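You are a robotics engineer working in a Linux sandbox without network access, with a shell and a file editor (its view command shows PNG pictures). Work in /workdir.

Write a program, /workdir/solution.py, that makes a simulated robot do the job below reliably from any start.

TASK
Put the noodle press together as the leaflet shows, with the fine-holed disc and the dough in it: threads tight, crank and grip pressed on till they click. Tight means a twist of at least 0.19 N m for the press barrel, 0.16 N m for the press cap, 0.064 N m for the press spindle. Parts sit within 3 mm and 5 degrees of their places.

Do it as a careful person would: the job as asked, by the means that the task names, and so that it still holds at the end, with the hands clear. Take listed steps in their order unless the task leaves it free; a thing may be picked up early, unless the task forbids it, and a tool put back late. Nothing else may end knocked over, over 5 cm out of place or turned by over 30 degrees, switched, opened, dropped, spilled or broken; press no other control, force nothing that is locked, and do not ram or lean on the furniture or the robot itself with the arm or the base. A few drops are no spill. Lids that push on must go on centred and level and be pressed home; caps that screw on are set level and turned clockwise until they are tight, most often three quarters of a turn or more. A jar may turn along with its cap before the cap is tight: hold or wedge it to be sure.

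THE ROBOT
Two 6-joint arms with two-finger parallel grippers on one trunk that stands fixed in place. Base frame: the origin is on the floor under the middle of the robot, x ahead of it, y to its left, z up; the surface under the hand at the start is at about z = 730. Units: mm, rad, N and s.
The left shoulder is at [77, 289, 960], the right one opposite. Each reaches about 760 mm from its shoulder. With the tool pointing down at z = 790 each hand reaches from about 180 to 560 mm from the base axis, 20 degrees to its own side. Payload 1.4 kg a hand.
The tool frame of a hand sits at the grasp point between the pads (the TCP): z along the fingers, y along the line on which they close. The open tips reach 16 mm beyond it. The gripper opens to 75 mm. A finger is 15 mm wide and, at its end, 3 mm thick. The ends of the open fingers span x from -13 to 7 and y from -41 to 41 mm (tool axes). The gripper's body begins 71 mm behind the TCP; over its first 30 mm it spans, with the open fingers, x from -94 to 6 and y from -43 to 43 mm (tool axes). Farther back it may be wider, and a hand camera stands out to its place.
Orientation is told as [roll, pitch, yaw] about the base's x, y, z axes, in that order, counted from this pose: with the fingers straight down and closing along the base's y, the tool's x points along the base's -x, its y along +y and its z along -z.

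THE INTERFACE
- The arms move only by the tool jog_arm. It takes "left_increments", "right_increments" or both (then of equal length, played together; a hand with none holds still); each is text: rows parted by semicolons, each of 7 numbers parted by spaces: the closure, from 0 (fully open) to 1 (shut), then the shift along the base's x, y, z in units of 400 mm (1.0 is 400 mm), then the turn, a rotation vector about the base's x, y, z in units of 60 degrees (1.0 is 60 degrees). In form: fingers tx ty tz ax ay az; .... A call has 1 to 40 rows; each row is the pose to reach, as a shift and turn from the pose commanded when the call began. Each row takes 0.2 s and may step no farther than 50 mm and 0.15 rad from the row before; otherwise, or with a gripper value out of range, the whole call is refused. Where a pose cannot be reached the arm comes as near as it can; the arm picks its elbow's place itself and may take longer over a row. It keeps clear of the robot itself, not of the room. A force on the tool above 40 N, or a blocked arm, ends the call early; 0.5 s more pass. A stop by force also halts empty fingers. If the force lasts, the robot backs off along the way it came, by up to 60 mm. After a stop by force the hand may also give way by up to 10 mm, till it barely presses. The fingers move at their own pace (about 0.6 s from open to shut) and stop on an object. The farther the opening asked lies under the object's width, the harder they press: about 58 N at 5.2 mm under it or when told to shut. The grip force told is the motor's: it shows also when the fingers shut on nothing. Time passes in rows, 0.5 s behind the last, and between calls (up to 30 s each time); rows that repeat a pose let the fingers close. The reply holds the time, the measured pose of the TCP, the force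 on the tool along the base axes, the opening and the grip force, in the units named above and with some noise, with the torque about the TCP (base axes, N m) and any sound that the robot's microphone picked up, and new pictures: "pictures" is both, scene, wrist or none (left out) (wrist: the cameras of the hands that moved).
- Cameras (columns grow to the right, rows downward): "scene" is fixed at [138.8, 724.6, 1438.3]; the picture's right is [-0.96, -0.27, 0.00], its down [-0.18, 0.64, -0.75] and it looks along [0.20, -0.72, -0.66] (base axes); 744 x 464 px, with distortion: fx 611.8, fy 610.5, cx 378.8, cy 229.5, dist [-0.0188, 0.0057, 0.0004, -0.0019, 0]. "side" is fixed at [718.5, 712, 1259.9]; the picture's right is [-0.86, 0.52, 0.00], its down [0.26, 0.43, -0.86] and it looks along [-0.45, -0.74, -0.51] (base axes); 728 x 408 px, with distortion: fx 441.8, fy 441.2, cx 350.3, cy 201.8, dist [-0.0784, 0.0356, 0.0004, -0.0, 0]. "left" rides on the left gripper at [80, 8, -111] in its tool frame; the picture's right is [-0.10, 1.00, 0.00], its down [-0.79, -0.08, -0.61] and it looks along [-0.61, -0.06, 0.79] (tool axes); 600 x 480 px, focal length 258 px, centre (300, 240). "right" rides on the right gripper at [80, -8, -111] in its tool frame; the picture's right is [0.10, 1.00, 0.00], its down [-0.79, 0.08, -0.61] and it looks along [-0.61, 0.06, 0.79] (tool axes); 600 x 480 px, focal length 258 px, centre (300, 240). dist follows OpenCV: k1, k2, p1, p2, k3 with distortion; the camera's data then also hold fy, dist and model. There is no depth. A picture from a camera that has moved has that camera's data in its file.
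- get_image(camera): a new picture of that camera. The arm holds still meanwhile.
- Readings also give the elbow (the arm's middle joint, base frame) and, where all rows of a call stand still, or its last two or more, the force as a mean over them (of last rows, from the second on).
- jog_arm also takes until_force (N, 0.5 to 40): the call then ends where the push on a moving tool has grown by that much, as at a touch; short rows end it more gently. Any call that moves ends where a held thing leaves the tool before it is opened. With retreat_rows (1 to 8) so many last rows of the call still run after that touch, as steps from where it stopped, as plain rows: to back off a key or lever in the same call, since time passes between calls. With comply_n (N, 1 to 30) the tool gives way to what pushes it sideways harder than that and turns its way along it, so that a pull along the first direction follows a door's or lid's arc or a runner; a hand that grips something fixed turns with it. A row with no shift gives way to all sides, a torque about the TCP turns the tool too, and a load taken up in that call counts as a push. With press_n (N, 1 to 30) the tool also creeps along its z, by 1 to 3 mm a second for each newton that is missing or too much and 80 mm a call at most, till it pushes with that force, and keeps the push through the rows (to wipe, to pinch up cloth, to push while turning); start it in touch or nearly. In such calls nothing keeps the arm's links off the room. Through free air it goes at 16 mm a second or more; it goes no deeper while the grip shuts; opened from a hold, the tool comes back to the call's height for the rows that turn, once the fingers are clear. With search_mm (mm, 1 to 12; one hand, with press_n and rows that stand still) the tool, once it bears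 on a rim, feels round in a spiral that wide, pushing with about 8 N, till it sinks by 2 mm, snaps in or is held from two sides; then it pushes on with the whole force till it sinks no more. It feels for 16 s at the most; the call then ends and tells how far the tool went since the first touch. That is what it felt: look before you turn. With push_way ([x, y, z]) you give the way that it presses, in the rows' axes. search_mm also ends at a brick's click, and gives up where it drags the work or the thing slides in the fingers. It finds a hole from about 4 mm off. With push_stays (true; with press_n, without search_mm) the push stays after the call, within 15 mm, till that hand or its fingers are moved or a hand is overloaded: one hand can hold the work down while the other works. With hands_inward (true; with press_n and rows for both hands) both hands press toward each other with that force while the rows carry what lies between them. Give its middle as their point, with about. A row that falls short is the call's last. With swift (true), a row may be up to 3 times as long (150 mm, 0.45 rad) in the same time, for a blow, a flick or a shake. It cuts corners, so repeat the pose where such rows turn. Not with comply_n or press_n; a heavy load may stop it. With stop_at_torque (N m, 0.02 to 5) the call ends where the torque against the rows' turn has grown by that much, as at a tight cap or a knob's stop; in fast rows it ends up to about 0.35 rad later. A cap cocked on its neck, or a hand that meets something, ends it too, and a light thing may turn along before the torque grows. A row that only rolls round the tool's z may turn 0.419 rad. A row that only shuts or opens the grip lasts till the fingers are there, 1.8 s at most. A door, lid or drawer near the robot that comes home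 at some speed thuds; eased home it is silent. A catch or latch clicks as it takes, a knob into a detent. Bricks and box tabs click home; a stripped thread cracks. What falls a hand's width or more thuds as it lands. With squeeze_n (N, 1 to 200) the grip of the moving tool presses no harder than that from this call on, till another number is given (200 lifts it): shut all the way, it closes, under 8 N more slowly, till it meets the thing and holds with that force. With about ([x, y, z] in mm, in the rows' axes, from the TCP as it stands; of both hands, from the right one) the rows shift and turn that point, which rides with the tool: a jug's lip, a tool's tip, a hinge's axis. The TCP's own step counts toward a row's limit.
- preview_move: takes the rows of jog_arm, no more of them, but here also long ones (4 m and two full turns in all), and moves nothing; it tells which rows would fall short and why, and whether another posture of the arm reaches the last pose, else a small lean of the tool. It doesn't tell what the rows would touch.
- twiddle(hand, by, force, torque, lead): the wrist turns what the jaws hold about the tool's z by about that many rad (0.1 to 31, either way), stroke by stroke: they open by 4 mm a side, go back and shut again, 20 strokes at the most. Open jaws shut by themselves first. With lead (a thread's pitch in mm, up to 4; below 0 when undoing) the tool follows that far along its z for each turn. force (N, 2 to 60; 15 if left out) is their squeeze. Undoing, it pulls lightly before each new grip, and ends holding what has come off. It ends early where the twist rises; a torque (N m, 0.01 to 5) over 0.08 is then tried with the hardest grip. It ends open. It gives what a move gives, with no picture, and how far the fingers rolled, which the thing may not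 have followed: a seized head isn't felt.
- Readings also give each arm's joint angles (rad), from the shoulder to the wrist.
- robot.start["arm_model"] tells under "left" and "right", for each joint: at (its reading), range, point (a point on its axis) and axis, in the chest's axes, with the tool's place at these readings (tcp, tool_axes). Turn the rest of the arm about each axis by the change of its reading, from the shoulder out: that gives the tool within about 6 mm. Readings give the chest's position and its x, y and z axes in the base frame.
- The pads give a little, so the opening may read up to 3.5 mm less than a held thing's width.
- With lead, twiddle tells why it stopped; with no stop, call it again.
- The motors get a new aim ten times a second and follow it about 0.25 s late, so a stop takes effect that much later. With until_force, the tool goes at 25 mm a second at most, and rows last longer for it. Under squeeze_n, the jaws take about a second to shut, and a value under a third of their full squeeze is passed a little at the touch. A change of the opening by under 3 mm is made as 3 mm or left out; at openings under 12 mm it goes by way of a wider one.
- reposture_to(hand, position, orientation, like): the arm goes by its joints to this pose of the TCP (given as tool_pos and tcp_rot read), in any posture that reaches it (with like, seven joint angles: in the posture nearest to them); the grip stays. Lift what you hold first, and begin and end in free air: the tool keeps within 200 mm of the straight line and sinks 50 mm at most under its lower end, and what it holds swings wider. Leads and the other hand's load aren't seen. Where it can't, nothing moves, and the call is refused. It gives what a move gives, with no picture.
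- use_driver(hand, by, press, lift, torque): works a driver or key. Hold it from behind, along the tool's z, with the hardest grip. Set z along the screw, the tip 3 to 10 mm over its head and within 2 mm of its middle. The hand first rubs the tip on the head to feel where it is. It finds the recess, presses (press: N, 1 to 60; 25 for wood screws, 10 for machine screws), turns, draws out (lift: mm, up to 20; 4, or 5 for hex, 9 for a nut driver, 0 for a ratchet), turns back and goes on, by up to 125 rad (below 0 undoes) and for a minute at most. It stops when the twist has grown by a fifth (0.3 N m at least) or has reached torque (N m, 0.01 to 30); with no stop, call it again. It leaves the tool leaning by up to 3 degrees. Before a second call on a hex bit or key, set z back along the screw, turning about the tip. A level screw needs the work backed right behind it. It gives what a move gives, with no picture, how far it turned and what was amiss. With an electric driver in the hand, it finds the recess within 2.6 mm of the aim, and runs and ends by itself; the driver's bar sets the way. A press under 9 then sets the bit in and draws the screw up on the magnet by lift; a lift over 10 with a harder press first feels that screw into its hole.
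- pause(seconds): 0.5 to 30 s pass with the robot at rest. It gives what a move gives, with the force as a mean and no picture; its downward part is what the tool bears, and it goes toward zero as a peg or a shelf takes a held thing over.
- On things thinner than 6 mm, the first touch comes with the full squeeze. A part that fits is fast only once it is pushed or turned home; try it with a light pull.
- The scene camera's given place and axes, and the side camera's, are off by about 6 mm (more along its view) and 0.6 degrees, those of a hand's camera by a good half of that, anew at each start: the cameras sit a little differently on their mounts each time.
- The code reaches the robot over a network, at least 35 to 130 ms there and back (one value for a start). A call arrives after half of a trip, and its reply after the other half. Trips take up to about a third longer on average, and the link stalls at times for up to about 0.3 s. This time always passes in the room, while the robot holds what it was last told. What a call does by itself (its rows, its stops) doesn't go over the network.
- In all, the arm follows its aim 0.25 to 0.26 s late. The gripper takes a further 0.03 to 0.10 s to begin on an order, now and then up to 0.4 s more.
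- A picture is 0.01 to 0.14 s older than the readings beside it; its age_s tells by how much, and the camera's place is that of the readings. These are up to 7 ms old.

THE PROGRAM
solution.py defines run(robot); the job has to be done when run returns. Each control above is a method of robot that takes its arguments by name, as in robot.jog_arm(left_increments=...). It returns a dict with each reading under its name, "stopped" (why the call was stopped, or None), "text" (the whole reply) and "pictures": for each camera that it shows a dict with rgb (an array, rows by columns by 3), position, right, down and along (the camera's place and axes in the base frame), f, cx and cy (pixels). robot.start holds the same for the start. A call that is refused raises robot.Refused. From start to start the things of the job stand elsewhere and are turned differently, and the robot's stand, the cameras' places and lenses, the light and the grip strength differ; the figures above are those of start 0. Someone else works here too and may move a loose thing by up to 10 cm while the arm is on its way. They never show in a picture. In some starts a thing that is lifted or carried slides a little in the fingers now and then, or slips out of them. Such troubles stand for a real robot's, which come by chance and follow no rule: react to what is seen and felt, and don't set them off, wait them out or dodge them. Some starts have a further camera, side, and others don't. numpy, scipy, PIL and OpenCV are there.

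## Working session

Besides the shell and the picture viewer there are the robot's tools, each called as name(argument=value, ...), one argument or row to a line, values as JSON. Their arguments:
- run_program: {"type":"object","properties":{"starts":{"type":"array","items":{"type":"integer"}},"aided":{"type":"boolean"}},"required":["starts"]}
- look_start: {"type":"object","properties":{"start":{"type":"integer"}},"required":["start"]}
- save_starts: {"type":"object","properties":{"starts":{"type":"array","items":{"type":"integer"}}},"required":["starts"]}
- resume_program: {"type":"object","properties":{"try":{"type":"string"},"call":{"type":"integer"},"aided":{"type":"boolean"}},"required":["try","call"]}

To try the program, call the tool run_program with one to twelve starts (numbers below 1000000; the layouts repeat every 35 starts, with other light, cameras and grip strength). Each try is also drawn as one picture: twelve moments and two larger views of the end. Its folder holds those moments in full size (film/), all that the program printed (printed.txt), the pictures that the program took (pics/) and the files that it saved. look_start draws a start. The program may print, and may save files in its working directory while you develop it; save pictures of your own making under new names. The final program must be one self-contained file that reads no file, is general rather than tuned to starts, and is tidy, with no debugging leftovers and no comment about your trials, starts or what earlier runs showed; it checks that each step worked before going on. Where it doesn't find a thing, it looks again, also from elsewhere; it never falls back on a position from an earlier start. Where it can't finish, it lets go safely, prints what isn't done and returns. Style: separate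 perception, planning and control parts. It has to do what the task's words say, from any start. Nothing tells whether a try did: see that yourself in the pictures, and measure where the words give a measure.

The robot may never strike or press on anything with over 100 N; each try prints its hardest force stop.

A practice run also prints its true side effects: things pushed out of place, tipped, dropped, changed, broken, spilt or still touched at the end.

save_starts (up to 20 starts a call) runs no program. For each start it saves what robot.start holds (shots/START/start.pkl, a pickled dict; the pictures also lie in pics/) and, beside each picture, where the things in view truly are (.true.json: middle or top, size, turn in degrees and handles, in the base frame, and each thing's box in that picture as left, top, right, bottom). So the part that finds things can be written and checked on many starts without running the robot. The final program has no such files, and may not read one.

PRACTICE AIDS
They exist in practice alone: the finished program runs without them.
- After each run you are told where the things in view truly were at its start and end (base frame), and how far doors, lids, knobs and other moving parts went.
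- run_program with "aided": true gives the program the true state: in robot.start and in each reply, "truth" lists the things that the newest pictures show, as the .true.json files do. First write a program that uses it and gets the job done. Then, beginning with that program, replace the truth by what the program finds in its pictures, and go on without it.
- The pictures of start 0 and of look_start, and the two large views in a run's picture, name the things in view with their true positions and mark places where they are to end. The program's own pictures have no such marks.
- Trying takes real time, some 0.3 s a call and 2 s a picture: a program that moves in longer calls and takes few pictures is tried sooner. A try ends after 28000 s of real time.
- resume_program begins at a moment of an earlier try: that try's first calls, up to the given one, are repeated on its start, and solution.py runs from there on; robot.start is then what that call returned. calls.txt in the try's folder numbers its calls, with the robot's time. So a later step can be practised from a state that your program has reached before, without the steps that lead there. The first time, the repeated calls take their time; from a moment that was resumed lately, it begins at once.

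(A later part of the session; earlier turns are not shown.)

```bash
cd /workdir; cat src/42_grasps.py src/44_views.py src/50_hand.py
```

```text
# =============================================================================
# Planning: grasps and transfers
# =============================================================================

@dataclass
class Hold:
    """A way to hold a part: across width at a height on its axis, depth beyond the TCP, leaning by tilt."""

    width: float
    height: float
    depth: float
    tilt: float
    merit: float = 0.0
    frame: np.ndarray = field(default_factory=lambda: np.eye(4))

    @property
    def jaws(self):
        """The opening to come with."""
        return min(FULL_OPENING, self.width + 16)

    def grasps(self, spins):
        """The tool's poses in the part's frame, from these sides."""
        axes = hand_axes(spins, self.tilt)
        return self.frame @ pose(self.height * Z - self.depth * axes[..., 2], axes)


def holds(width, height, depth, tilts, best=0.0, merit=0.0, frame=np.eye(4)):
    """Holds at several tilts (degrees); the nearer to the best tilt, the better."""
    return [Hold(width, height, depth, np.radians(tilt), merit - abs(tilt - best) / 12, frame) for tilt in tilts]


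def low_holds(width, foot, tilts, best=0.0, merit=0.0):
    """Holds with the fingertips' lowest corner at the height foot."""
    out = holds(width, foot, 10, tilts, best, merit)
    for hold in out:
        hold.height += 6 * np.cos(hold.tilt) + max(7 * np.sin(hold.tilt), -10 * np.sin(hold.tilt))
    return out


@dataclass
class Part:
    """How a part is handled: its holds, the squeeze, and the sides from which it can be taken."""

    holds: list
    squeeze: float
    spins: np.ndarray = field(default_factory=lambda: np.radians(np.arange(0, 360, 15)))
    round: bool = True
    rolls: bool = False

    @cached_property
    def grasps(self):
        return np.array([hold.grasps(self.spins) for hold in self.holds])


HANDLE_FRAME = pose([0, 0, 9.5]) @ ALONG_X
STEEP = (-100, -85, -70, -55, -45, -35, -20, 0, 20, 35, 45, 55, 70, 85, 100, 115, 130)
GENTLE = (-30, -15, 0, 10, 20, 30, 40, 48)
PARTS = {
    "ring": Part(low_holds(61, 3, GENTLE, 10), 200, round=False),
    "disc": Part(holds(49, 1.1, 11, (-10, 0, 10, 20, 30, 37), 0), 18),
    "barrel": Part(holds(51, 78, 0, STEEP, 30) + holds(50, 95, 3, STEEP[:-3], 20, -1), 200, rolls=True),
    "dough": Part(holds(41, 70, 6, STEEP[2:-3], 10) + holds(41, 45, 2, STEEP + (145,), 40, -15), 4.5, rolls=True),
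    "piston": Part(low_holds(16, 13.5, GENTLE) + low_holds(42.6, 2, GENTLE, merit=-15), 30),
    "cap": Part(low_holds(57.5, 2.5, GENTLE) + low_holds(23.6, 17, GENTLE, merit=-3), 200),
    "spindle": Part(holds(21.2, 103, 3, GENTLE + (60,)), 200),
    "crank": Part(low_holds(19, -0.5, (-40, -30, -20, -10, 0, 10, 20, 30, 40), 10), 200, np.array([0, np.pi]), round=False),
    "grip": Part(holds(21, 19, 10, STEEP, 30), 200, rolls=True),
}
HANDLE = Part(holds(19, 110, 11.5, (-58, -52, -46), -30, 0, HANDLE_FRAME), 200, np.array([np.pi]), round=False)


@dataclass
class Stand:
    """A pose of a part, with each side's scores (holds, spins) for handling it there."""

    pose: np.ndarray
    scores: dict
    merit: float = 0.0


@dataclass
class Transfer:
    """One hand takes a part at grasp (the tool in the part's frame) and lets it go with the tool at release."""

    side: str
    hold: Hold
    grasp: np.ndarray
    goal: np.ndarray
    release: np.ndarray


def withdrawn(tools, distance):
    return tools @ pose([0, 0, -distance])


def upright(spot, yaw=0.0):
    return pose(spot, turn(yaw * Z))


def lying(shape, spot, yaw):
    """A round part on its side with its middle over a spot and its top end toward the heading yaw."""
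    axes = np.array([Z, np.cross(level(yaw), Z), level(yaw)]).T
    return pose(spot + shape.corners[:, 0].max() * Z - axes @ shape.middle, axes)


class GraspPlanner:
    """Chooses hands, holds and spots to set things down by trying them all against the room."""

    STAND_OFF, RISE = 45.0, 30.0
    TRANSFER_COST = 45.0

    def __init__(self, room):
        self.room = room
        self.parked = {side: Posture(room.chains[side].ik(pose([240, -400, 985] * MIRROR[side], hand_axes(-0.5 * MIRROR[side][1], 0.1))))
                       for side in SIDES}

    def rate(self, side, name, part, where, rise=RISE, close=(), others=None, usable=None, sweep=0.0):
        """Scores (holds, spins) for handling a part at a pose where it comes or goes rise mm upright.

        With sweep it is also turned clockwise there by that angle. The score is -inf where there is
        no room, and for holds that are not usable.
        """
        room, chain = self.room, self.room.chains[side]
        scores = np.full((len(part.holds), len(part.spins)), -np.inf)
        tools = where @ part.grasps
        able = (tools[..., 2, 2] < 0.2) & (chain.room(chain.ik(tools)) > room.JOINT_ROOM + 0.04)
        for row, hold, poses, spins in zip(scores, part.holds, tools, able):
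            if not spins.any() or (usable and not usable(hold)):
                continue
            poses = poses[spins]
            way = [poses, shifted(poses, rise * Z), withdrawn(poses, 20), withdrawn(poses, self.STAND_OFF)]
            way += [turned(poses, -share * sweep * Z, where[:3, 3]) for share in (0.33, 0.67, 1.0) if sweep]
            q = chain.ik(np.stack(way))
            joint_room = chain.room(q).min(0)
            own = room.from_thing(Thing(SHAPES[name], where), *room.spheres(side, Posture(q[0], hold.width + 3))[:2])
            clear = room.clearance(side, Posture(q.reshape(-1, 6), hold.jaws), close, (name,), others or self.parked[other_side(side)])
            clear = clear.reshape(len(way), -1) - np.array([0, 3, 2, 6, 0, 0, 0])[:len(way), None]
            score = (hold.merit + 0.6 * np.minimum(clear, 20).mean(0) + 15 * np.minimum(joint_room, 0.35)
                     - 1.5 * np.abs(q[0, :, 4] - np.pi / 2) - 0.5 * np.abs(q[0, :, 5]))
            good = (clear.min(0) >= room.TIGHT) & (own > -0.5) & (joint_room > room.JOINT_ROOM + 0.04)
            row[spins] = np.where(good & (np.ptp(q[:4], axis=0).max(-1) < 0.9), score, -np.inf)
        return scores

    def stand(self, name, where, merit=0.0, **conditions):
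        return Stand(where, {side: self.rate(side, name, PARTS[name], where, **conditions) for side in SIDES}, merit)

    def spots(self, stride):
        """Points on a grid over the board, where a hand may reach them."""
        x, y = (np.arange(-half + 40, half - 39, stride) for half in BOARD_HALF)
        spots = place(self.room.calibration.board_pose, np.array([(a, b, 0) for a in x for b in y]))
        return spots[(spots[:, 0] > 230) & (spots[:, 0] < 500) & (np.abs(spots[:, 1]) < 380)]

    def relays(self, name, flat):
        """Stands on free spots of the board: upright ones, or flat ones."""
        shape, part = SHAPES[name], PARTS[name]
        yaws = np.radians(np.arange(0, 360, 45)) if flat or not part.round else [0.0]
        poses = [lying(shape, spot, yaw) if flat else upright(spot, yaw) for spot in self.spots(35) for yaw in yaws]
        footing = np.array([self.room.footing(Thing(shape, where), (name,)) for where in poses])
        merits = np.minimum(footing, 55) / 5 - 11 - 8 * flat
        chosen = []
        for k in np.argsort(-merits + self.room.random.uniform(0, 3, len(poses))):
            if footing[k] > 25 and len(chosen) < 90 and all(np.hypot(*np.multiply(gap(poses[k], poses[j]), (1, 90))) > 65 for j in chosen):
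                chosen.append(k)
        return [self.stand(name, poses[k], merits[k]) for k in chosen]

    def transfers(self, name, ends, close=()):
        """The best series of transfers that brings a part to one of the end stands; empty if there is none."""
        part = PARTS[name]
        stands = [self.stand(name, self.room.things[name].pose, close=close)] + ends
        worth, way = self._best_way(part, stands, len(ends))
        for flat in (False, True)[:1 + part.rolls]:
            if worth > (-60 if flat else -25):
                break
            stands += self.relays(name, flat)
            worth, way = self._best_way(part, stands, len(ends))
        return [self._transfer(part, stands[a], stands[b]) for a, b in zip(way, way[1:])]

    def _best_way(self, part, stands, end_count):
        """The worth of the best way from the first stand to an end stand (they follow it), and its stands."""
        links = np.full((len(stands),) * 2, -np.inf)
        for side in SIDES:
            scores = np.array([s.scores[side].max(1) if part.round else s.scores[side].ravel() for s in stands])
            links = np.maximum(links, (scores[:, None] + scores).max(-1))
        links += np.array([s.merit for s in stands]) - self.TRANSFER_COST
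        links[1:1 + end_count] = -np.inf
        worth, ways = links[0], [[0, k] for k in range(len(stands))]
        for _ in range(2):
            longer = worth[:, None] + links
            ways = [ways[j] + [k] if longer[j, k] > worth[k] else ways[k] for k, j in enumerate(longer.argmax(0))]
            worth = np.maximum(worth, longer.max(0))
        end = 1 + worth[1:1 + end_count].argmax()
        return worth[end], ways[end] if np.isfinite(worth[end]) else []

    @staticmethod
    def _transfer(part, start, end):
        taken, given = (np.array([stand.scores[side] for side in SIDES]) for stand in (start, end))
        total = taken + (given.max(-1, keepdims=True) if part.round else given)
        side, hold, first = np.unravel_index(total.argmax(), total.shape)
        second = given[side, hold].argmax() if part.round else first
        return Transfer(SIDES[side], part.holds[hold], part.grasps[hold, first], end.pose, end.pose @ part.grasps[hold, second])
# =============================================================================
# Planning: where to look from
# =============================================================================

# Tool positions, and yaw (from the line to the arm's base) and pitch in degrees, that show the whole
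# workplace from several sides. They are told for the right hand; the left one mirrors them.
SURVEY = ((230, -210, 970, -30, 10), (470, -110, 970, -30, 25), (450, -170, 940, -90, 10), (400, -330, 920, -70, 25),
          (420, -50, 940, 60, 20), (430, -250, 980, 80, 15), (430, -430, 935, 80, 25), (425, -440, 935, 95, -10),
          (380, -460, 930, 95, 25), (240, -430, 950, 80, -10))
CLEAR_RAY = unit([-0.29, 0.0, 1.0])


def survey_poses(chain, side):
    views = np.array(SURVEY, float)
    positions = views[:, :3] * MIRROR[side]
    yaws = heading(positions - chain.base) + MIRROR[side][1] * np.radians(views[:, 3])
    return pose(positions, hand_axes(yaws, np.radians(views[:, 4])))


def viewpoint(room, parked, point, sides=SIDES, unlike=(), nearest=180.0):
    """The side and tool pose from which an open hand sees a point near and steeply; None if there is none.

    The view differs from the directions in unlike as far as it can.
    """
    yaws, pitches, ranges = (a.ravel() for a in np.meshgrid(
        np.radians(np.arange(0, 360, 15)), np.radians(np.arange(-20, 51, 10)), nearest + np.array([0, 40, 90, 160, 250])))
    axes = hand_axes(yaws, pitches)
    rays = axes @ CLEAR_RAY
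    best, most = None, -np.inf
    for side in sides:
        tools = pose(point - ranges[:, None] * rays - axes @ room.calibration.mount(side)[:3, 3], axes)
        q = room.chains[side].ik(tools)
        clear = room.clearance(side, Posture(q), others=parked[other_side(side)])
        score = -ranges / 25 - 6 * rays[:, 2] + 10 * np.minimum(room.chains[side].room(q), 0.3) - 0.5 * np.abs(q[:, 5])
        for ray in unlike:
            score += 10 * np.minimum(np.linalg.norm(rays - ray, axis=1), 0.8)
        score = np.where(clear >= room.WIDE, score, -np.inf)
        if score.max() > most:
            best, most = (side, tools[score.argmax()]), score.max()
    return best
# =============================================================================
# Control: moving one hand
# =============================================================================

class Hand:
    """An arm with its gripper and camera, moved in terms of where the tool truly is.

    Friction makes each joint rest a dead band behind its command; lead is how far the command is ahead
    of the joint, and play the way that the joint moved last.
    """

    DEAD_BAND = np.array([5, 15.5, 9.5, 12, 7.5, 8.5]) * 1e-3
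    STIFFNESS = np.array([75, 75, 75, 20, 20, 20.0])
    IDLE, RUN_UP = 7e-4, 0.018
    ROW_SHIFT, ROW_TURN, MOST_ROWS = 45.0, 0.14, 40

    def __init__(self, robot, side, calibration):
        self.robot, self.side, self.calibration = robot, side, calibration
        self.chain = calibration.chains[side]
        self.lead, self.play = np.zeros(6), np.zeros(6)
        self.closure, self.cargo = 0.0, None
        self.read(robot.start)

    def read(self, reply):
        self.reply = reply
        self.q = np.array(reply[self.side + "_joint angles"])[Chain.MOVING]
        finer = self.chain.ik(read_pose(reply, self.side))
        if np.all(np.abs(finer - self.q) < 0.01):
            self.q = (self.q + finer) / 2
        self.opening = reply[self.side + "_grip_width"]
        self.force = np.array(reply[self.side + "_ft_force"])
        self.torque = np.array(reply[self.side + "_wrist_torque"])

    @property
    def joints(self):
        return self.q + self.calibration.bend(self.side, self.q, self.play)

    @property
    def pose(self):
        return self.chain.fk(self.joints)

    @property
    def posture(self):
        return Posture(self.joints, self.opening, self.cargo)

    def shot(self):
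        picture = self.robot.get_image(camera=self.side)["pictures"][self.side]
        shot = Shot(self.side, picture, self.q, self.play, self.opening)
        shot.mask_hand(self.calibration.mount(self.side))
        self.calibration.locate(shot)
        return shot

    def jog(self, commands, closure=None, **options):
        """Sends commanded poses (as the motors read them), one a row."""
        self.closure = self.closure if closure is None else closure
        start = self.chain.fk(self.q + self.lead)
        rows = np.c_[np.full(len(commands), self.closure), (commands[:, :3, 3] - start[:3, 3]) / 400,
                     turn_vector(commands[:, :3, :3] @ start[:3, :3].T) / np.radians(60)]
        text = ";".join(" ".join("%.6f" % value for value in row) for row in rows)
        reply = self.robot.jog_arm(**{self.side + "_increments": text, "pictures": "none", **options})
        self.read(reply)
        return reply

    def stay(self, rows, closure=None, **options):
        """Rows that stand still, for the fingers or for pressing."""
        return self.jog(np.tile(self.chain.fk(self.q + self.lead), (rows, 1, 1)), closure, **options)

    def follow(self, path, closure=None, rest=0, touch=False, **options):
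        """Goes through true joint angles, one a row. Returns the last reply; early, if it was stopped.

        With touch, what the joints fall short by counts as pressing on something and not as sag.
        """
        path = list(path)
        limits = np.array([self.ROW_SHIFT, self.ROW_TURN]) * (3 if options.get("swift") else 1)
        while True:
            true, q, lead, play, run = self.joints, self.q, self.lead, self.play, np.zeros(6)
            commands = [self.chain.fk(q + lead)]
            while path and len(commands) < self.MOST_ROWS - 6 - rest:
                target = path.pop(0)
                moving = np.abs(target - true) > self.IDLE
                way = np.where(moving, np.sign(target - true), play)
                run = np.where(way == play, run, 0) + moving * np.abs(target - true)
                true, play = np.where(moving, target, true), way
                q = np.where(moving, true - self.calibration.bend(self.side, true, play), q)
                lead = np.where(moving, play * self.DEAD_BAND, lead)
                command = self.chain.fk(q + lead)
                count = int(max(np.divide(gap(commands[-1], command), limits))) + 1
                commands += list(blend(commands[-1], command, np.arange(1, count + 1) / count))
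            extra = {} if not path else {"pictures": "none"}
            reply = self.jog(np.array(commands[1:] + commands[-1:] * (0 if path else rest)), closure, **{**options, **extra})
            self.play, self.lead = play, lead + q - self.q
            if not touch:
                self.lead = np.where(run > 0.008, lead, np.clip(self.lead, -1.4 * self.DEAD_BAND, 1.4 * self.DEAD_BAND))
            if reply["stopped"] or "out of reach" in reply["text"]:
                self.lead = np.zeros(6)
                return reply
            if not path:
                return reply

    def line(self, target, speed=30.0, start=None):
        """Joint angles on the straight way to a pose, speed mm apart at most."""
        start = self.pose if start is None else start
        distance, angle = gap(start, target)
        count = int(max(distance, 300 * angle) / speed) + 1
        return self.chain.ik(blend(start, target, np.arange(1, count + 1) / count))

    def move(self, target, speed=30.0, **options):
        return self.follow(self.line(target, speed), **options)

    def settle(self, target, point=np.zeros(3), within=0.5, tries=8):
        """Brings a point of the tool's frame exactly to where the target pose has it, from above.

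        Small steps stick and slip, so every joint takes a short run-up each time.
        """
        goal = self.chain.ik(target)
        travel = goal - self.chain.ik(shifted(target, 9 * Z))
        way = np.where(travel < 0, -1.0, 1.0)
        run = way * np.maximum(np.abs(travel), self.RUN_UP)
        for attempt in range(tries):
            self.follow([(self.joints + goal - run) / 2] * (gap(self.pose, target)[0] > 15) + [goal - run] * 2
                        + [goal - run * share for share in (2 / 3, 1 / 3, 0)])
            miss = (place(self.pose, point[None]) - place(target, point[None]))[0]
            if np.hypot(miss[0], miss[1]) < within * (1 + 0.1 * attempt) and abs(miss[2]) < 3 * within:
                break
        return miss

    def set_jaws(self, opening, squeeze=200.0, rows=2):
        return self.stay(rows, 1 - opening / FULL_OPENING, squeeze_n=squeeze)

    def push(self, force, point, rows=4, **options):
        """Lets the arm bear on what it touches with a force at a point, by commanding the joints' give."""
        torques = self.chain.torques(self.joints, force, point)
        lead = torques / self.STIFFNESS + np.clip(torques / 0.3, -1, 1) * self.DEAD_BAND
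        command = self.q + lead
        shares = np.r_[np.arange(1, rows + 1) / rows, 1, 1][:, None]
        reply = self.jog(self.chain.fk(self.q + self.lead + shares * (lead - self.lead)), **options)
        self.lead = np.zeros(6) if reply["stopped"] else command - self.q
        return reply

    def relax(self):
        """Commands the joints to where they are, so that the arm bears on nothing."""
        reply = self.jog(self.chain.fk(self.q + np.array([[0.5], [0.0]]) * self.lead))
        self.lead = np.zeros(6)
        return reply
```

```bash
cd /workdir; cat src/60_mover.py; cat dev/w.py dev/debug.py dev/go.sh dev/mkstate.py dev/build.py dev/lib.py
```

```text
# =============================================================================
# Control: taking parts up, carrying them and setting them down
# =============================================================================

class Trouble(Exception):
    """Something did not go as planned."""


def standing_belief(thing, shift=8.0, spin=0.15, tilt=0.008):
    """A belief about a thing that rests on something level."""
    middle = place(thing.pose, thing.shape.middle[None])[0]
    return Belief(thing.shape, thing.pose, [shift, shift, 1.5, tilt, tilt, spin], pose(middle))


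def held_belief(hand, slide=2.0):
    """A belief about what the hand holds: centred by the jaws, free to slide and swing between them."""
    return Belief(hand.cargo.shape, hand.pose @ hand.cargo.pose, [slide, 1.5, slide, 0.015, 0.025 * slide, 0.015],
                  hand.pose @ pose([0, 0, 8]))


class Mover:
    """Moves the hands through the room, and parts with them."""

    def __init__(self, robot, calibration, room, planner):
        self.room, self.planner = room, planner
        self.hands = {side: Hand(robot, side, calibration) for side in SIDES}

    @staticmethod
    def check(reply):
        if reply["stopped"] or "out of reach" in reply["text"]:
            raise Trouble("the arm was stopped: %s" % (reply["stopped"] or "out of reach"))

    def travel(self, hand, tool, opening=None, skip=()):
        """Takes the hand to a pose on a free way; an empty hand takes the opening meanwhile."""
        self.room.postures = {side: each.posture for side, each in self.hands.items()}
        if opening is not None:
            self.room.postures[hand.side].opening = max(opening, hand.opening)
        path = self.room.route(hand.side, hand.chain.ik(tool), skip)
        if path is None:
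            raise Trouble("there is no free way for the %s hand" % hand.side)
        self.check(hand.follow(path, None if opening is None else 1 - opening / FULL_OPENING))

    def park(self, hand):
        tool = hand.chain.fk(self.planner.parked[hand.side].q)
        if gap(hand.pose, tool)[0] > 20:
            self.travel(hand, tool)

    def survey(self, calibration):
        """Takes pictures all over the workplace and calibrates the arms by them."""
        def glide(hand, q):
            self.check(hand.follow(self.room.steps(hand.side, [hand.joints, q], 36)))

        glide(self.hands["left"], self.planner.parked["left"].q)
        for side in SIDES[::-1]:
            hand = self.hands[side]
            for tool in survey_poses(hand.chain, side):
                glide(hand, hand.chain.ik(tool))
                calibration.add(hand.shot())
            glide(hand, self.planner.parked[side].q)
            calibration.measure_fingers(side)
        calibration.guess_board()
        return calibration.solve((60, 40, 25, 15, 8, 5, 3, 2, 2))

    def look_at(self, point, **wishes):
        """A near picture of a point, by a hand that is free."""
        free = [side for side, hand in self.hands.items() if hand.cargo is None]
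        view = viewpoint(self.room, self.planner.parked, point, free, **wishes)
        if view is None:
            raise Trouble("no hand can look at %s" % np.rint(point))
        self.park(self.hands[other_side(view[0])])
        self.travel(self.hands[view[0]], view[1], FULL_OPENING)
        return self.hands[view[0]].shot()

    def grip(self, hand, name, part, hold, grasp):
        """Closes the hand on a part, after a last look at it. Returns the pose that it was seen at."""
        thing = self.room.things[name]
        self.travel(hand, withdrawn(thing.pose @ grasp, self.planner.STAND_OFF), hold.jaws)
        belief, shots = standing_belief(thing, 15, tilt=0.02 if part.rolls else 0.008), [hand.shot()]
        scan_shape(belief, shots, level_steps(30, 1.5, (-0.08, 0, 0.08)))
        fit_shapes([belief], shots, (5, 3, 2))
        if belief.match < 0.5:
            raise Trouble("the %s is not where it was" % name)
        tool = belief.pose @ grasp
        self.check(hand.move(withdrawn(tool, 22), 15))
        self.check(hand.move(tool, 6))
        hand.set_jaws(0, part.squeeze, 6)
        if abs(hand.opening + 1.2 - hold.width) > 3.2:
            raise Trouble("the jaws closed to %.0f mm on the %s" % (hand.opening, name))
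        return belief.pose

    def pick(self, name, transfer):
        hand = self.hands[transfer.side]
        seen = self.grip(hand, name, PARTS[name], transfer.hold, transfer.grasp)
        hand.cargo = Thing(self.room.things.pop(name).shape, inverse(hand.pose) @ seen)
        self.check(hand.move(shifted(hand.pose, self.planner.RISE * Z), 8))
        self.look_in_hand(hand)
        return hand

    def look_in_hand(self, hand):
        belief = held_belief(hand, 3.0)
        fit_shapes([belief], [hand.shot()], (8, 4, 2))
        hand.cargo.pose = inverse(hand.pose) @ belief.pose

    def let_go(self, hand, name, hold, where):
        """Opens the hand and draws it away from the part, which is then taken to be at where."""
        hand.set_jaws(hold.jaws)
        hand.cargo = None
        self.room.things[name] = Thing(SHAPES[name], where)
        self.check(hand.move(withdrawn(hand.pose, self.planner.STAND_OFF), 10))

    def set_down(self, hand, name, transfer):
        tool = transfer.release @ inverse(hand.cargo.pose @ transfer.grasp)
        self.travel(hand, shifted(tool, 30 * Z))
        self.check(hand.move(shifted(tool, -2 * Z), 5, touch=True))
        self.let_go(hand, name, transfer.hold, transfer.goal)

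    def fetch(self, name, ends):
        """Takes a part up so that it can go to one of the end stands, if need be after setting it down anew."""
        for _ in range(5):
            transfers = self.planner.transfers(name, ends, ("block",))
            if not transfers:
                raise Trouble("no hand can bring the %s to its place" % name)
            self.park(self.hands[other_side(transfers[0].side)])
            hand = self.pick(name, transfers[0])
            if len(transfers) == 1:
                return hand, transfers[0]
            self.set_down(hand, name, transfers[0])
        raise Trouble("the %s does not come to lie well" % name)

# harness: W(robot) with mark/resume
NAMES={'ring':'press ring','disc':'fine-holed disc','barrel':'press barrel','dough':'dough roll','piston':'press piston','cap':'press cap','spindle':'press spindle','crank':'press crank','grip':'wooden crank grip'}
SURVEY=[(300,130,960,10,0),(260,260,990,-50,10),(250,420,960,60,5),(380,380,940,10,20),(430,180,930,-20,15),(380,20,930,35,10),(260,30,940,-75,0),(300,200,960,-95,-10),(250,330,970,0,0)]
rad=np.radians
def at(P,p): return place(P,np.array([p],float))[0]
_fit=fit_shapes; FITS=[]; REC=[None]
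def shape_name(sh): return next((k for k,v in SHAPES.items() if v is sh),'x')
def fit_shapes(bs,shots,reaches=(7,3,2),screens=(),shakes=None):
    cams=_fit(bs,shots,reaches,screens,shakes); n=REC[0].n; label='_'.join(shape_name(b.shape) for b in bs)
    cv2.imwrite('v%03d_%s.jpg'%(n,label),np.hstack([overlay(x,bs,c,screens) for x,c in zip(shots,cams)]))
    FITS.append((n,label,[pack(x) for x in shots],cams,[b.pose for b in bs]))
    for b in bs: print('  fit',n,shape_name(b.shape),'step',b.step[:3],np.degrees(b.step[3:]),'m %.2f s %.2f'%(b.match,b.seen),'d',b.doubt[:3])
    return cams
_tr=GraspPlanner.transfers
def _transfers(self,name,ends,close=()):
    t0=time.time(); T=_tr(self,name,ends,close); print('  plan',name,'%.1fs'%(time.time()-t0),[(t.side,int(round(np.degrees(t.hold.tilt))),t.hold.width,t.goal[:3,3].round().tolist(),round(t.goal[2,2])) for t in T]); return T
GraspPlanner.transfers=_transfers
class W:
    def __init__(s,robot,state):
        s.r=REC[0]=Rec(robot); st=pickle.loads(zlib.decompress(base64.b64decode(state)))
        s.start=st['start']; s.cal=Calibration(s.start); s.cal.errors=st['errors']; s.cal.board=st['board']; s.r.n=st.get('n',75); s.x=st.get('x',{})
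        s.room=Room(s.cal); s.gp=GraspPlanner(s.room); s.m=Mover(s.r,s.cal,s.room,s.gp); s.H=s.m.hands; s.L,s.R=s.H['left'],s.H['right']
        for n,P in st['P'].items():
            if n=='ring': P[2,3]=742
            s.room.things[n]=Thing(SHAPES[n.split('#')[0]],P)
        if 'block' not in st['P']:
            s.room.things['block']=Thing(SHAPES['block'],st['P']['spindle'])
            for k,dy in((1,-85),(2,85)): s.room.things['disc#%d'%k]=Thing(SHAPES['disc'],shifted(st['P']['disc'],[0,dy,0]))
        for h in SIDES:
            s.H[h].lead,s.H[h].play,s.H[h].closure=st['H'][h][:3]
            if len(st['H'][h])>3 and st['H'][h][3]: s.H[h].cargo=Thing(SHAPES[st['H'][h][3][0]],st['H'][h][3][1])
    def mark(s,name):
        st=dict(n=s.r.n,x=s.x,start=s.start,errors=s.cal.errors,board=s.cal.board,P={n:t.pose for n,t in s.room.things.items()},H={h:(H.lead,H.play,H.closure,H.cargo and (shape_name(H.cargo.shape),H.cargo.pose)) for h,H in s.H.items()})
        open('state_%s.txt'%name,'w').write(base64.b64encode(zlib.compress(pickle.dumps(st))).decode()); print('MARK',name,'call',s.r.n)
    def tr(s,*ns):
        for n in ns: t=s.r.truth.get(NAMES[n]); print('  truth',n,t and (t['centre'],t['yaw'],t['tilt'],t['foot_top_z']))
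    def st(s,H,tag=''): print('  st',s.r.n,tag,H.side,'pos',H.pose[:3,3],'F',H.force,'T',H.torque,'w',H.opening,'gf',H.reply[H.side+'_gripper_force'],H.reply['stopped'],s.extra(H.reply))
    def extra(s,r): return [l for l in r['text'].split('\n') if not any(l.startswith(k) for k in('t:','left_','right_','chest','left joints','right joints','stops so'))]
    def P(s,n): return s.room.things[n].pose
    def goal(s,H,seat):
        now=H.pose@H.cargo.pose
        return pose(seat[:3,3],turn_onto(now[:3,2],seat[:3,2])@now[:3,:3])@inverse(H.cargo.pose)
    def align(s,H,target,z,rounds=3,watch=None,within=.5):
        for k in range(rounds):
            shots=[H.shot()]+([watch.shot()] if watch else [])
            a=held_belief(H); a.spread*=[.2,.2,.2,.05,.02,.05]; b=standing_belief(s.room.things[target],5 if k==0 else 2)
            if k==0: scan_shape(b,shots,level_steps(12,1.2),[(a.shape,a.pose)])
            fit_shapes([a,b],shots,(5,3,2),shakes=[0,2][:len(shots)])
            H.cargo.pose=inverse(H.pose)@a.pose; s.room.things[target].pose=b.pose
            rel=inverse(b.pose)@a.pose; off=a.pose[:3,3]-at(b.pose,[0,0,z]); print('  off',off,'tilt',np.degrees(a.pose[:2,2]))
            if k and np.hypot(*off[:2])<within or k==rounds-1: break
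            n0=s.r.n; print('  miss',H.settle(s.goal(H,b.pose@pose([0,0,z])),H.cargo.pose[:3,3]),s.r.n-n0)
    def tw(s,H,n,**k):
        r=s.r.twiddle(hand=H.side,**k); H.read(r); H.lead=np.zeros(6); H.closure=1-H.opening/75; s.st(H,'twiddle %s'%k); s.r.get_image(camera=H.side); s.tr(*n); return r
    def done(s): s.r.save(); pickle.dump(FITS,open('fits.pkl','wb'))
def run(robot):
    w=W(robot,STATE)
    try: script(w)
    finally: w.done()
import pickle,time,os,base64,zlib
np.set_printoptions(precision=2,suppress=True,linewidth=200)
class Rec:
    """logs calls; texts go to texts.txt"""
    def __init__(s,robot):
        s.r=robot; s.start=robot.start; s.Refused=robot.Refused; s.n=0; s.log=[]; s.truth={}; s.f=open('texts.txt','w'); s.keep('start',{},s.start); s.pic=0
    def keep(s,name,kw,r):
        d={k:v for k,v in r.items() if k!='pictures'}; d['call']=name; d['kw']=kw; s.log.append(d)
        for t in r.get('truth') or []: s.truth[t['name']]=t
        s.f.write('--- %d %s %s\n%s\n'%(s.n,name,{k:(v if 'incr' not in k else '%d rows, last %s'%(v.count(';')+1,v.split(';')[-1])) for k,v in kw.items()},r.get('text'))); s.f.flush()
    def __getattr__(s,name):
        def call(**kw):
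            s.n+=1
            t0=time.time(); r=getattr(s.r,name)(**kw); s.f.write('wall %.1f\n'%(time.time()-t0)); s.keep(name,kw,r); return r
        return call
    def save(s): pickle.dump(s.log,open('log.pkl','wb'))
def crop(s,P,half=45,size=400,rot=True):
    c=s.project(np.array([P],float))[0]; h=half*s.focal/max(30,(np.array(P)-s.camera[:3,3])@s.camera[:3,2]); k=size/2/h
    M=np.array([[k,0,size/2-k*c[0]],[0,k,size/2-k*c[1]]])
    if rot: M=np.array([[-1,0,size],[0,-1,size]])@np.vstack([M,[0,0,1]])
    return cv2.warpAffine(s.rgb[:,:,::-1].copy(),M,(size,size),flags=cv2.INTER_CUBIC),M
def overlay(s,bs,cam=None,screens=(),size=400,half=None):
    cam=s.camera if cam is None else cam
    C=np.vstack([place(b.pose,b.shape.corners[b.shape.corners[:,0]<(70 if len(bs)>1 else 999)]) for b in bs]); P=(C.min(0)+C.max(0))/2
    im,M=crop(s,P,half or np.linalg.norm(C-P,axis=1).max()*1.1+8,size)
    for b in bs:
        t=EdgeTrace(b,s,cam,list(screens)+[(o.shape,o.pose) for o in bs if o is not b])
        for p,o in zip(t.pixels@M[:,:2].T+M[:,2],t.outline):
            cv2.circle(im,(int(p[0]*16),int(p[1]*16)),14,(0,255,0) if o else (255,0,255),-1,cv2.LINE_AA,4)
    return im
def pack(s):
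    d={k:v for k,v in s.__dict__.items() if k not in('tones','slopes','free','frame','_tones')}; d['rgb']=cv2.imencode('.png',s.rgb)[1]; return d
def unpack(d):
    s=Shot.__new__(Shot); s.__dict__.update(d); s.rgb=cv2.imdecode(d['rgb'],1); s.mask_hand(inverse(s.tool)@s.camera); return s
#!/bin/bash
# go.sh RUN MARK script : builds solution.py resuming from the mark
cd /workdir; d=$(ls -d runs/$1_* | head -1); echo "STATE='$(cat $d/state_$2.txt)'" > /tmp/state.py
python3 dev/build.py dev/debug.py dev/w.py /tmp/state.py $3; python3 -m py_compile solution.py; echo $d; grep "MARK $2 " $d/printed.txt
from lib import *
s,n=int(sys.argv[1]),int(sys.argv[2]); cal,D=survey(s); P={}
for f in found(s): P[f.name if f.name not in P else f.name+'#%d'%len(P)]=f.pose
P['block']=P['spindle']
st=dict(n=n,start=D['start'],errors=D['errors'],board=D['board'],P=P,H={h:(np.zeros(6),np.zeros(6),0.0) for h in SIDES})
open('/tmp/state.py','w').write("STATE='%s'\n"%base64.b64encode(zlib.compress(pickle.dumps(st))).decode())
import sys,glob
def source(extra=None,upto='9'):
    fs=[f for f in sorted(glob.glob('/workdir/src/*.py')) if f.split('/')[-1]<upto]
    s='\n\n\n'.join(open(f).read().strip('\n') for f in fs)+'\n'
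    for e in extra or []: s+='\n\n'+open(e).read()
    return s
if __name__=='__main__':
    open('/workdir/solution.py','w').write(source(sys.argv[1:]))
import sys,glob,pickle,os,json,time
sys.path.insert(0,'/workdir/dev')
for _f in sorted(glob.glob('/workdir/src/*.py')): exec(compile(open(_f).read(),_f,'exec'),globals())
np.set_printoptions(precision=2,suppress=True,linewidth=200)
exec(open('/workdir/dev/debug.py').read())
def rundir(n): return sorted(glob.glob('/workdir/runs/%s*'%n))[0]
def grid(ims,w=4,name='a'):
    ims=ims+[ims[0]*0]*(-len(ims)%w); cv2.imwrite('/workdir/dev/v/%s.jpg'%name,np.vstack([np.hstack(ims[i:i+w]) for i in range(0,len(ims),w)]),[1,90])
class FakeRobot:
    Refused=Exception
def offline(run,mark):
    import base64,zlib
    st=pickle.loads(zlib.decompress(base64.b64decode(open(rundir(run)+'/state_%s.txt'%mark).read())))
    cal=Calibration(st['start']); cal.errors=st['errors']; cal.board=st['board']; room=Room(cal)
    for n,P in st['P'].items(): room.things[n]=Thing(SHAPES[n.split('#')[0]],P)
    gp=GraspPlanner(room); room.postures=dict(gp.parked); return cal,room,gp
def survey(s):
    D=pickle.load(open(glob.glob('/workdir/runs/01[678]_start%d/survey.pkl'%s)[0],'rb'))
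    cal=Calibration(D['start']); cal.errors=D['errors']; cal.board=D['board']; cal.shots=[unpack(x) for x in D['shots']]
    T=D['truth']; c=T['blue parts board']['centre']; B=pose([*cal.board[:2],0],turn(cal.board[2]*Z))@pose([-c[0],-c[1],0])
    D['C']={n:place(B,np.array([t['centre']]))[0] for n,t in T.items()}; D['B']=B
    D['C2']={n:place(B,np.array([t['centre']]))[0] for n,t in D.get('truth2',T).items()}
    return cal,D
def found(s):
    out=[]
    for n,P,k,t,sc in pickle.load(open('/workdir/dev/found/%d.pkl'%s,'rb')): r=LOOKS[n][1][k]; out.append(Sighting(r.shape(n),P,n,r,t,sc))
    return out
```

```bash
cd /workdir; cat dev/collect2.py; echo ------; cat dev/x8.py; echo -----; cat dev/x5.py; echo ----; cat dev/x6.py
```

```text
def run(robot):
    t0=time.time(); r=Rec(robot); cal=Calibration(robot.start); room=Room(cal); gp=GraspPlanner(room); m=Mover(r,cal,room,gp)
    start={k:v for k,v in robot.start.items() if k not in('pictures','text','truth')}; start['pictures']={h:{k:v for k,v in robot.start['pictures'][h].items() if k!='rgb'} for h in SIDES}
    agree=m.survey(cal); D=dict(start=start,errors=cal.errors,board=cal.board,shots=[pack(x) for x in cal.shots],truth=dict(r.truth),close={}); t1=time.time()
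    try:
        T=r.truth; c=T['blue parts board']['centre']; B=pose([*cal.board[:2],0],turn(cal.board[2]*Z))@pose([-c[0],-c[1],0])
        C={n:place(B,np.array([t['centre']]))[0] for n,t in T.items() if 'board' not in n and 'leaflet' not in n and t['centre'][2]<850}
        for n,p in C.items():
            room.things[n]=Thing(SHAPES['spindle'],pose(np.r_[p[:2],742])) if 'spindle' in n else Thing(Shape(Block([-40,-40,-10],[40,40,T[n]['foot_top_z'][1]-p[2]])),pose(p))
        for n in sorted(C,key=lambda n:-C[n][1]):
            try: D['close'][n]=pack(m.look_at(C[n]))
            except Trouble as e: print(n,e)
        D['truth2']=dict(r.truth)
    finally:
        pickle.dump(D,open('survey.pkl','wb')); print(agree,cal.board,c,'%.0f %.0f'%(t1-t0,time.time()-t0))
------
def script(w):
    L,R,m=w.L,w.R,w.m
    T0=R.pose; C=T0[:3,3].copy(); t0=time.time()
    def tool(yaw,dz=0): return pose(C+dz*Z,hand_axes(yaw))
    def yaw_now(): return heading(-R.pose[:3,0])
    def arc(a,b,step,drop=0,**k):
        n=int(abs(b-a)/step)+1; path=R.chain.ik(np.array([tool(a+(b-a)*i/n,-drop*i/n) for i in range(1,n+1)]))
        return R.follow([R.joints]+list(path),swift=True,**k)
    def rep(tag):
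        r=R.reply; print(w.r.n,tag,'t %.0f wall %.0f'%(r['t'],time.time()-t0),'off',R.pose[:3,3]-C,'j6 %.2f'%R.q[5],'F',R.force,'T',R.torque,'w',R.opening,r['right_gripper_force'],'LF',np.array(r['left_ft_force']),r['stopped'],w.extra(r))
    def look():
        s=R.shot(); b=standing_belief(Thing(SHAPES['barrel'],B[0]),2); fit_shapes([b],[s],(5,3,2)); B[0]=b.pose; print('   top',at(b.pose,[0,0,110])); w.tr('barrel'); return at(b.pose,[0,0,95])
    B=[pose((R.pose@R.cargo.pose)[:3,3])]; R.cargo=None
    hi,lo=rad(100),rad(-70)
    R.set_jaws(0,10,2); rep('light')
    arc(yaw_now(),lo,.14,1,rest=2,touch=True); rep('turned'); look()
    for k in range(7):
        arc(lo,hi,.28,closure=1-66/75,squeeze_n=200); rep('back'); C[:2]=look()[:2]; C[2]=at(B[0],[0,0,95])[2]
        R.move(tool(hi)); R.set_jaws(0,8,1); rep('shut')
        arc(hi,lo,.14 if k%2 else .25,1.5,rest=2,touch=True); rep('turned')
        if k==2: w.mark('barrel3')
    look()
    for F in(5,12,18,27,40,200):
        arc(yaw_now(),rad(0),.28,closure=1-66/75,squeeze_n=200); R.set_jaws(0,F,1); rep('shut %d'%F); arc(0,-.5,.07,rest=2,touch=True); rep('turned'); R.shot(); w.tr('barrel','ring')
-----
def script(w):
    L,R,m=w.L,w.R,w.m
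    m.park(R)
    ring=w.P('ring'); t=w.plan('left','disc',ring@pose([0,0,26]),25,('ring',))
    m.pick('disc',t); w.st(L)
    m.travel(L,shifted(t.release,[0,0,25])); L.move(shifted(t.release,[0,0,6]),8)
    w.align(L,'ring',31); w.tr('disc','ring'); w.mark('discover')
    L.move(shifted(L.pose,[0,0,-5]),30); w.align(L,'ring',26,1); w.tr('disc','ring'); w.st(L)
    m.let_go(L,'disc',t.hold,w.P('ring')@pose([0,0,5.5])); L.shot(); w.tr('disc','ring'); w.mark('disc')
    for side in SIDES:
        try: w.plan(side,'barrel',w.P('ring')@pose([0,0,10]),25,('ring','disc'))
        except AssertionError: pass
----
def hold_handle(w,side='left'):
    ring=w.P('ring'); s=w.gp.rate(side,'ring',HANDLE,ring,5,('disc','barrel')); print('  handle',s.ravel())
    w.m.grip(w.H[side],'ring',HANDLE,HANDLE.holds[2],HANDLE.grasps[2,0]); w.st(w.H[side])
def script(w):
    L,R,m=w.L,w.R,w.m
    ring=w.P('ring'); ring[2,3]=742; po=Posture(L.chain.ik(ring@HANDLE.grasps[2,0]),19)
    end=w.gp.stand('barrel',ring@pose([0,0,10]),rise=25,close=('ring','disc'),usable=lambda h:h.tilt==0,others=po,sweep=1.6); end.scores['left'][:]=-np.inf
    H,t=m.fetch('barrel',[end]); w.st(R); w.tr('barrel')
    m.park(R); hold_handle(w)
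    m.travel(R,shifted(t.release,[0,0,45])); R.move(shifted(t.release,[0,0,18]),8); w.mark('barrelnear')
    w.align(R,'ring',26,within=.7); w.tr('barrel','ring'); w.st(R); w.mark('barrelover')
    for k in range(4):
        R.move(shifted(w.goal(R,w.P('ring')@pose([0,0,20-5*k])),[0,0,0]),30,touch=True,rest=2); w.st(R); w.align(R,'ring',20,1); w.tr('barrel')
    w.mark('barrelin')
```

```bash
cd /workdir; cat runs/015_start0/printed.txt | cut -c1-260 | head -60; ls runs/015_start0/ | head -40
```

```text
149 light t 268 wall 2 off [ 0.02 -0.21  0.  ] j6 0.13 F [-0.4 -1.8  1.7] T [0.32 0.05 0.  ] w 49.6 13.3 LF [-1.2  2.2  2.2] None []
150 turned t 271 wall 11 off [-0.26 -1.75 -0.32] j6 1.50 F [ 4.2  0.3 -1.2] T [0.03 0.03 0.1 ] w 49.6 13.1 LF [-1.2  1.6  1.9] None []
  fit 151 barrel step [ 1.62  1.81 -0.43] [-0.   0.3 -0.7] m 0.73 s 1.00 d [0.16 0.2  0.31]
   top [ 352.01 -175.89  868.47]
  truth barrel ([364.0, -175.0, 811.0], 83.0, 0, [756.0, 866.0])
152 back t 274 wall 19 off [0.2  1.48 6.3 ] j6 -1.21 F [4.  1.9 0.1] T [-0.06  0.03 -0.06] w 65.6 0.0 LF [-0.7  1.6  2.9] None []
  fit 153 barrel step [ 0.85 -2.27 -0.2 ] [-0.61 -0.26  1.09] m 0.75 s 1.00 d [0.16 0.21 0.34]
   top [ 352.6  -177.58  868.27]
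  truth barrel ([364.0, -175.0, 811.0], 83.0, 0, [756.0, 866.0])
155 shut t 278 wall 28 off [-0.65 -2.07 -3.4 ] j6 -1.19 F [-0.7  0.2  2.1] T [0.02 0.02 0.01] w 49.6 6.0 LF [-1.2  2.4  1.8] None []
156 turned t 281 wall 37 off [-0.66  1.35 -3.16] j6 1.51 F [ 3.5  0.9 -0.4] T [-0.01  0.07  0.08] w 49.2 5.8 LF [-1.2  2.   2.8] None []
157 back t 284 wall 45 off [ 0.5  -1.07  0.88] j6 -1.20 F [1.  0.2 0.4] T [ 0.05 -0.01 -0.07] w 66.0 0.1 LF [-1.3  3.   3.3] None []
  fit 158 barrel step [-0.36 -0.87 -1.19] [0.02 0.04 0.77] m 0.74 s 1.00 d [0.15 0.21 0.31]
   top [ 352.27 -178.46  867.08]
  truth barrel ([364.0, -175.0, 809.0], -81.0, 0, [754.0, 864.0])
160 shut t 288 wall 54 off [-0.17  0.11  0.66] j6 -1.21 F [2.9 1.8 0.5] T [-0.09  0.12 -0.01] w 49.8 7.1 LF [-1.7  2.   2.3] None []
161 turned t 294 wall 68 off [ 0.03  1.23 -0.97] j6 1.49 F [ 2.6  1.7 -0.3] T [-0.04  0.05  0.06] w 49.8 6.5 LF [-1.3  1.8  2.3] None []
162 back t 297 wall 76 off [-0.5   3.11  0.31] j6 -1.20 F [ 3.1  3.  -0.6] T [-0.08  0.06 -0.04] w 66.0 0.2 LF [-0.8  2.5  2.9] None []
  fit 163 barrel step [ 0.41 -0.61 -1.77] [0.58 0.16 0.32] m 0.77 s 1.00 d [0.16 0.19 0.32]
   top [ 352.84 -179.63  865.31]
  truth barrel ([364.0, -175.0, 808.0], 110.0, 0, [753.0, 863.0])
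165 shut t 300 wall 85 off [ 0.18 -2.8   0.28] j6 -1.21 F [ 1.1  1.7 -0.1] T [ 0.   -0.01 -0.05] w 49.2 6.1 LF [-1.2  2.4  2.3] None []
166 turned t 304 wall 97 off [-1.33  4.39 -1.42] j6 1.49 F [ 1.6  2.4 -0.1] T [-0.05 -0.05  0.08] w 49.0 5.0 LF [-1.3  1.1  1.9] None []
MARK barrel3 call 166
167 back t 307 wall 105 off [1.65 0.51 1.14] j6 -1.21 F [3.7 2.2 0.5] T [-0.06  0.05 -0.05] w 66.0 0.2 LF [0.3 3.5 2.9] None []
  fit 168 barrel step [-0.22  0.03 -0.99] [0.39 0.26 1.78] m 0.74 s 1.00 d [0.14 0.21 0.33]
   top [ 352.88 -179.96  864.32]
  truth barrel ([364.0, -176.0, 806.0], -57.0, 0, [751.0, 861.0])
170 shut t 310 wall 112 off [-0.89 -0.36 -4.08] j6 -1.20 F [-0.2 -0.3  2.3] T [-0.02  0.1   0.04] w 49.8 9.9 LF [-1.1  1.6  2. ] None []
171 turned t 315 wall 125 off [-1.63  1.63 -4.57] j6 1.47 F [ 2.7  2.7 -3.5] T [ 0.15 -0.14  0.06] w 49.8 10.2 LF [-0.5  0.2  1.5] None []
172 back t 318 wall 133 off [-0.53 -1.13  3.42] j6 -1.21 F [3.3 3.  0.6] T [-0.04  0.04 -0.03] w 66.0 0.2 LF [-0.5  1.1  1.7] None []
  fit 173 barrel step [-0.75 -0.95 -0.75] [0.27 0.03 0.75] m 0.70 s 1.00 d [0.15 0.22 0.35]
   top [ 352.16 -181.16  863.56]
  truth barrel ([364.0, -177.0, 805.0], 135.0, 0, [750.0, 860.0])
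175 shut t 321 wall 140 off [-0.4  -1.23 -4.66] j6 -1.21 F [-1.3 -0.3  1.8] T [ 0.   -0.03  0.06] w 49.2 7.0 LF [-0.6  1.7  1.7] None []
176 turned t 325 wall 149 off [-0.79  0.87 -2.26] j6 1.46 F [ 2.7  0.9 -4.1] T [ 0.04 -0.06  0.19] w 49.2 7.5 LF [0.2 0.6 0.9] None []
177 back t 328 wall 156 off [0.41 0.15 4.08] j6 -1.21 F [ 3.   1.4 -0.1] T [-0.03  0.07  0.01] w 66.2 0.2 LF [-0.1  1.6  2.9] None []
  fit 178 barrel step [-0.63 -0.8  -1.08] [ 0.07 -0.04  1.74] m 0.70 s 1.00 d [0.15 0.21 0.35]
   top [ 351.51 -182.01  862.48]
  truth barrel ([363.0, -177.0, 804.0], -10.0, 0, [749.0, 859.0])
180 shut t 331 wall 163 off [-0.4  -0.2  -2.26] j6 -1.22 F [-0.5 -0.6  2.7] T [ 0.06  0.13 -0.01] w 49.8 8.7 LF [-0.4  1.8  1.8] None []
181 turned t 337 wall 182 off [ 0.95 -1.45  0.98] j6 1.47 F [ 3.2  0.4 -0.5] T [-0.05  0.07  0.18] w 49.2 6.3 LF [-0.9  0.6  1.8] None []
182 back t 340 wall 191 off [0.71 0.68 2.57] j6 -1.22 F [3.6 2.2 0.6] T [-0.04  0.04 -0.03] w 66.0 0.1 LF [-0.1  1.8  2.1] None []
  fit 183 barrel step [ 0.05 -0.01 -0.44] [ 0.04 -0.01  1.84] m 0.71 s 1.00 d [0.15 0.22 0.33]
   top [ 351.57 -182.04  862.04]
  truth barrel ([363.0, -178.0, 804.0], -12.0, 0, [749.0, 859.0])
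185 shut t 344 wall 200 off [-0.   -0.74 -3.49] j6 -1.21 F [ 1.1 -0.8  2.1] T [-0.03  0.12  0.  ] w 50.0 6.4 LF [-2.   1.4  1.8] None []
186 turned t 347 wall 210 off [-2.53  6.21  1.69] j6 1.47 F [ 1.5  2.9 -1.1] T [-0.05  0.05  0.16] w 49.2 5.0 LF [-0.6 -0.2  0.4] None []
  fit 187 barrel step [ 0.01 -0.32 -0.31] [ 0.86  0.01 -1.18] m 0.62 s 1.00 d [0.19 0.24 0.36]
   top [ 351.57 -183.2   861.71]
  truth barrel ([364.0, -180.0, 804.0], -12.0, 0, [749.0, 859.0])
189 shut 5 t 352 wall 223 off [-3.33 -1.48  1.87] j6 0.35 F [-1.2 -1.  -0.4] T [ 0.05 -0.02  0.03] w 49.2 6.5 LF [-0.4  1.3  0.5] None []
190 turned t 354 wall 230 off [-0.82  0.14  1.26] j6 0.79 F [ 1.4  1.8 -0.1] T [-0.02  0.07  0.27] w 49.6 6.6 LF [0.7 0.2 0.3] None []
  truth barrel ([364.0, -180.0, 804.0], -12.0, 0, [749.0, 859.0])
  truth ring ([364.0, -130.0, 752.0], -90.0, 0, [742.0, 762.0])
193 shut 12 t 358 wall 241 off [-0.39 -0.2  -0.33] j6 0.35 F [-2.6 -1.1  0.4] T [ 0.05 -0.03 -0.03] w 49.2 14.7 LF [-0.5  0.7  1.1] None []
194 turned t 361 wall 252 off [ 2.81 -1.08 -0.35] j6 0.78 F [1.7 1.  0.1] T [0.06 0.02 0.29] w 49.4 10.1 LF [1.  0.1 0. ] None []
  truth barrel ([364.0, -180.0, 804.0], -12.0, 0, [749.0, 859.0])
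  truth ring ([364.0, -129.0, 752.0], -90.0, 0, [742.0, 761.0])
197 shut 18 t 364 wall 262 off [-0.32  0.08 -0.24] j6 0.35 F [-2.6 -1.8 -0.4] T [ 0.01 -0.05 -0.06] w 49.2 17.2 LF [-1.2  0.6  0.5] None []
calls.txt
film
film.png
fits.pkl
log.pkl
pics
printed.txt
solution.py
state_barrel3.txt
texts.txt
v151_barrel.jpg
v153_barrel.jpg
v158_barrel.jpg
v163_barrel.jpg
v168_barrel.jpg
v173_barrel.jpg
v178_barrel.jpg
v183_barrel.jpg
v187_barrel.jpg
```

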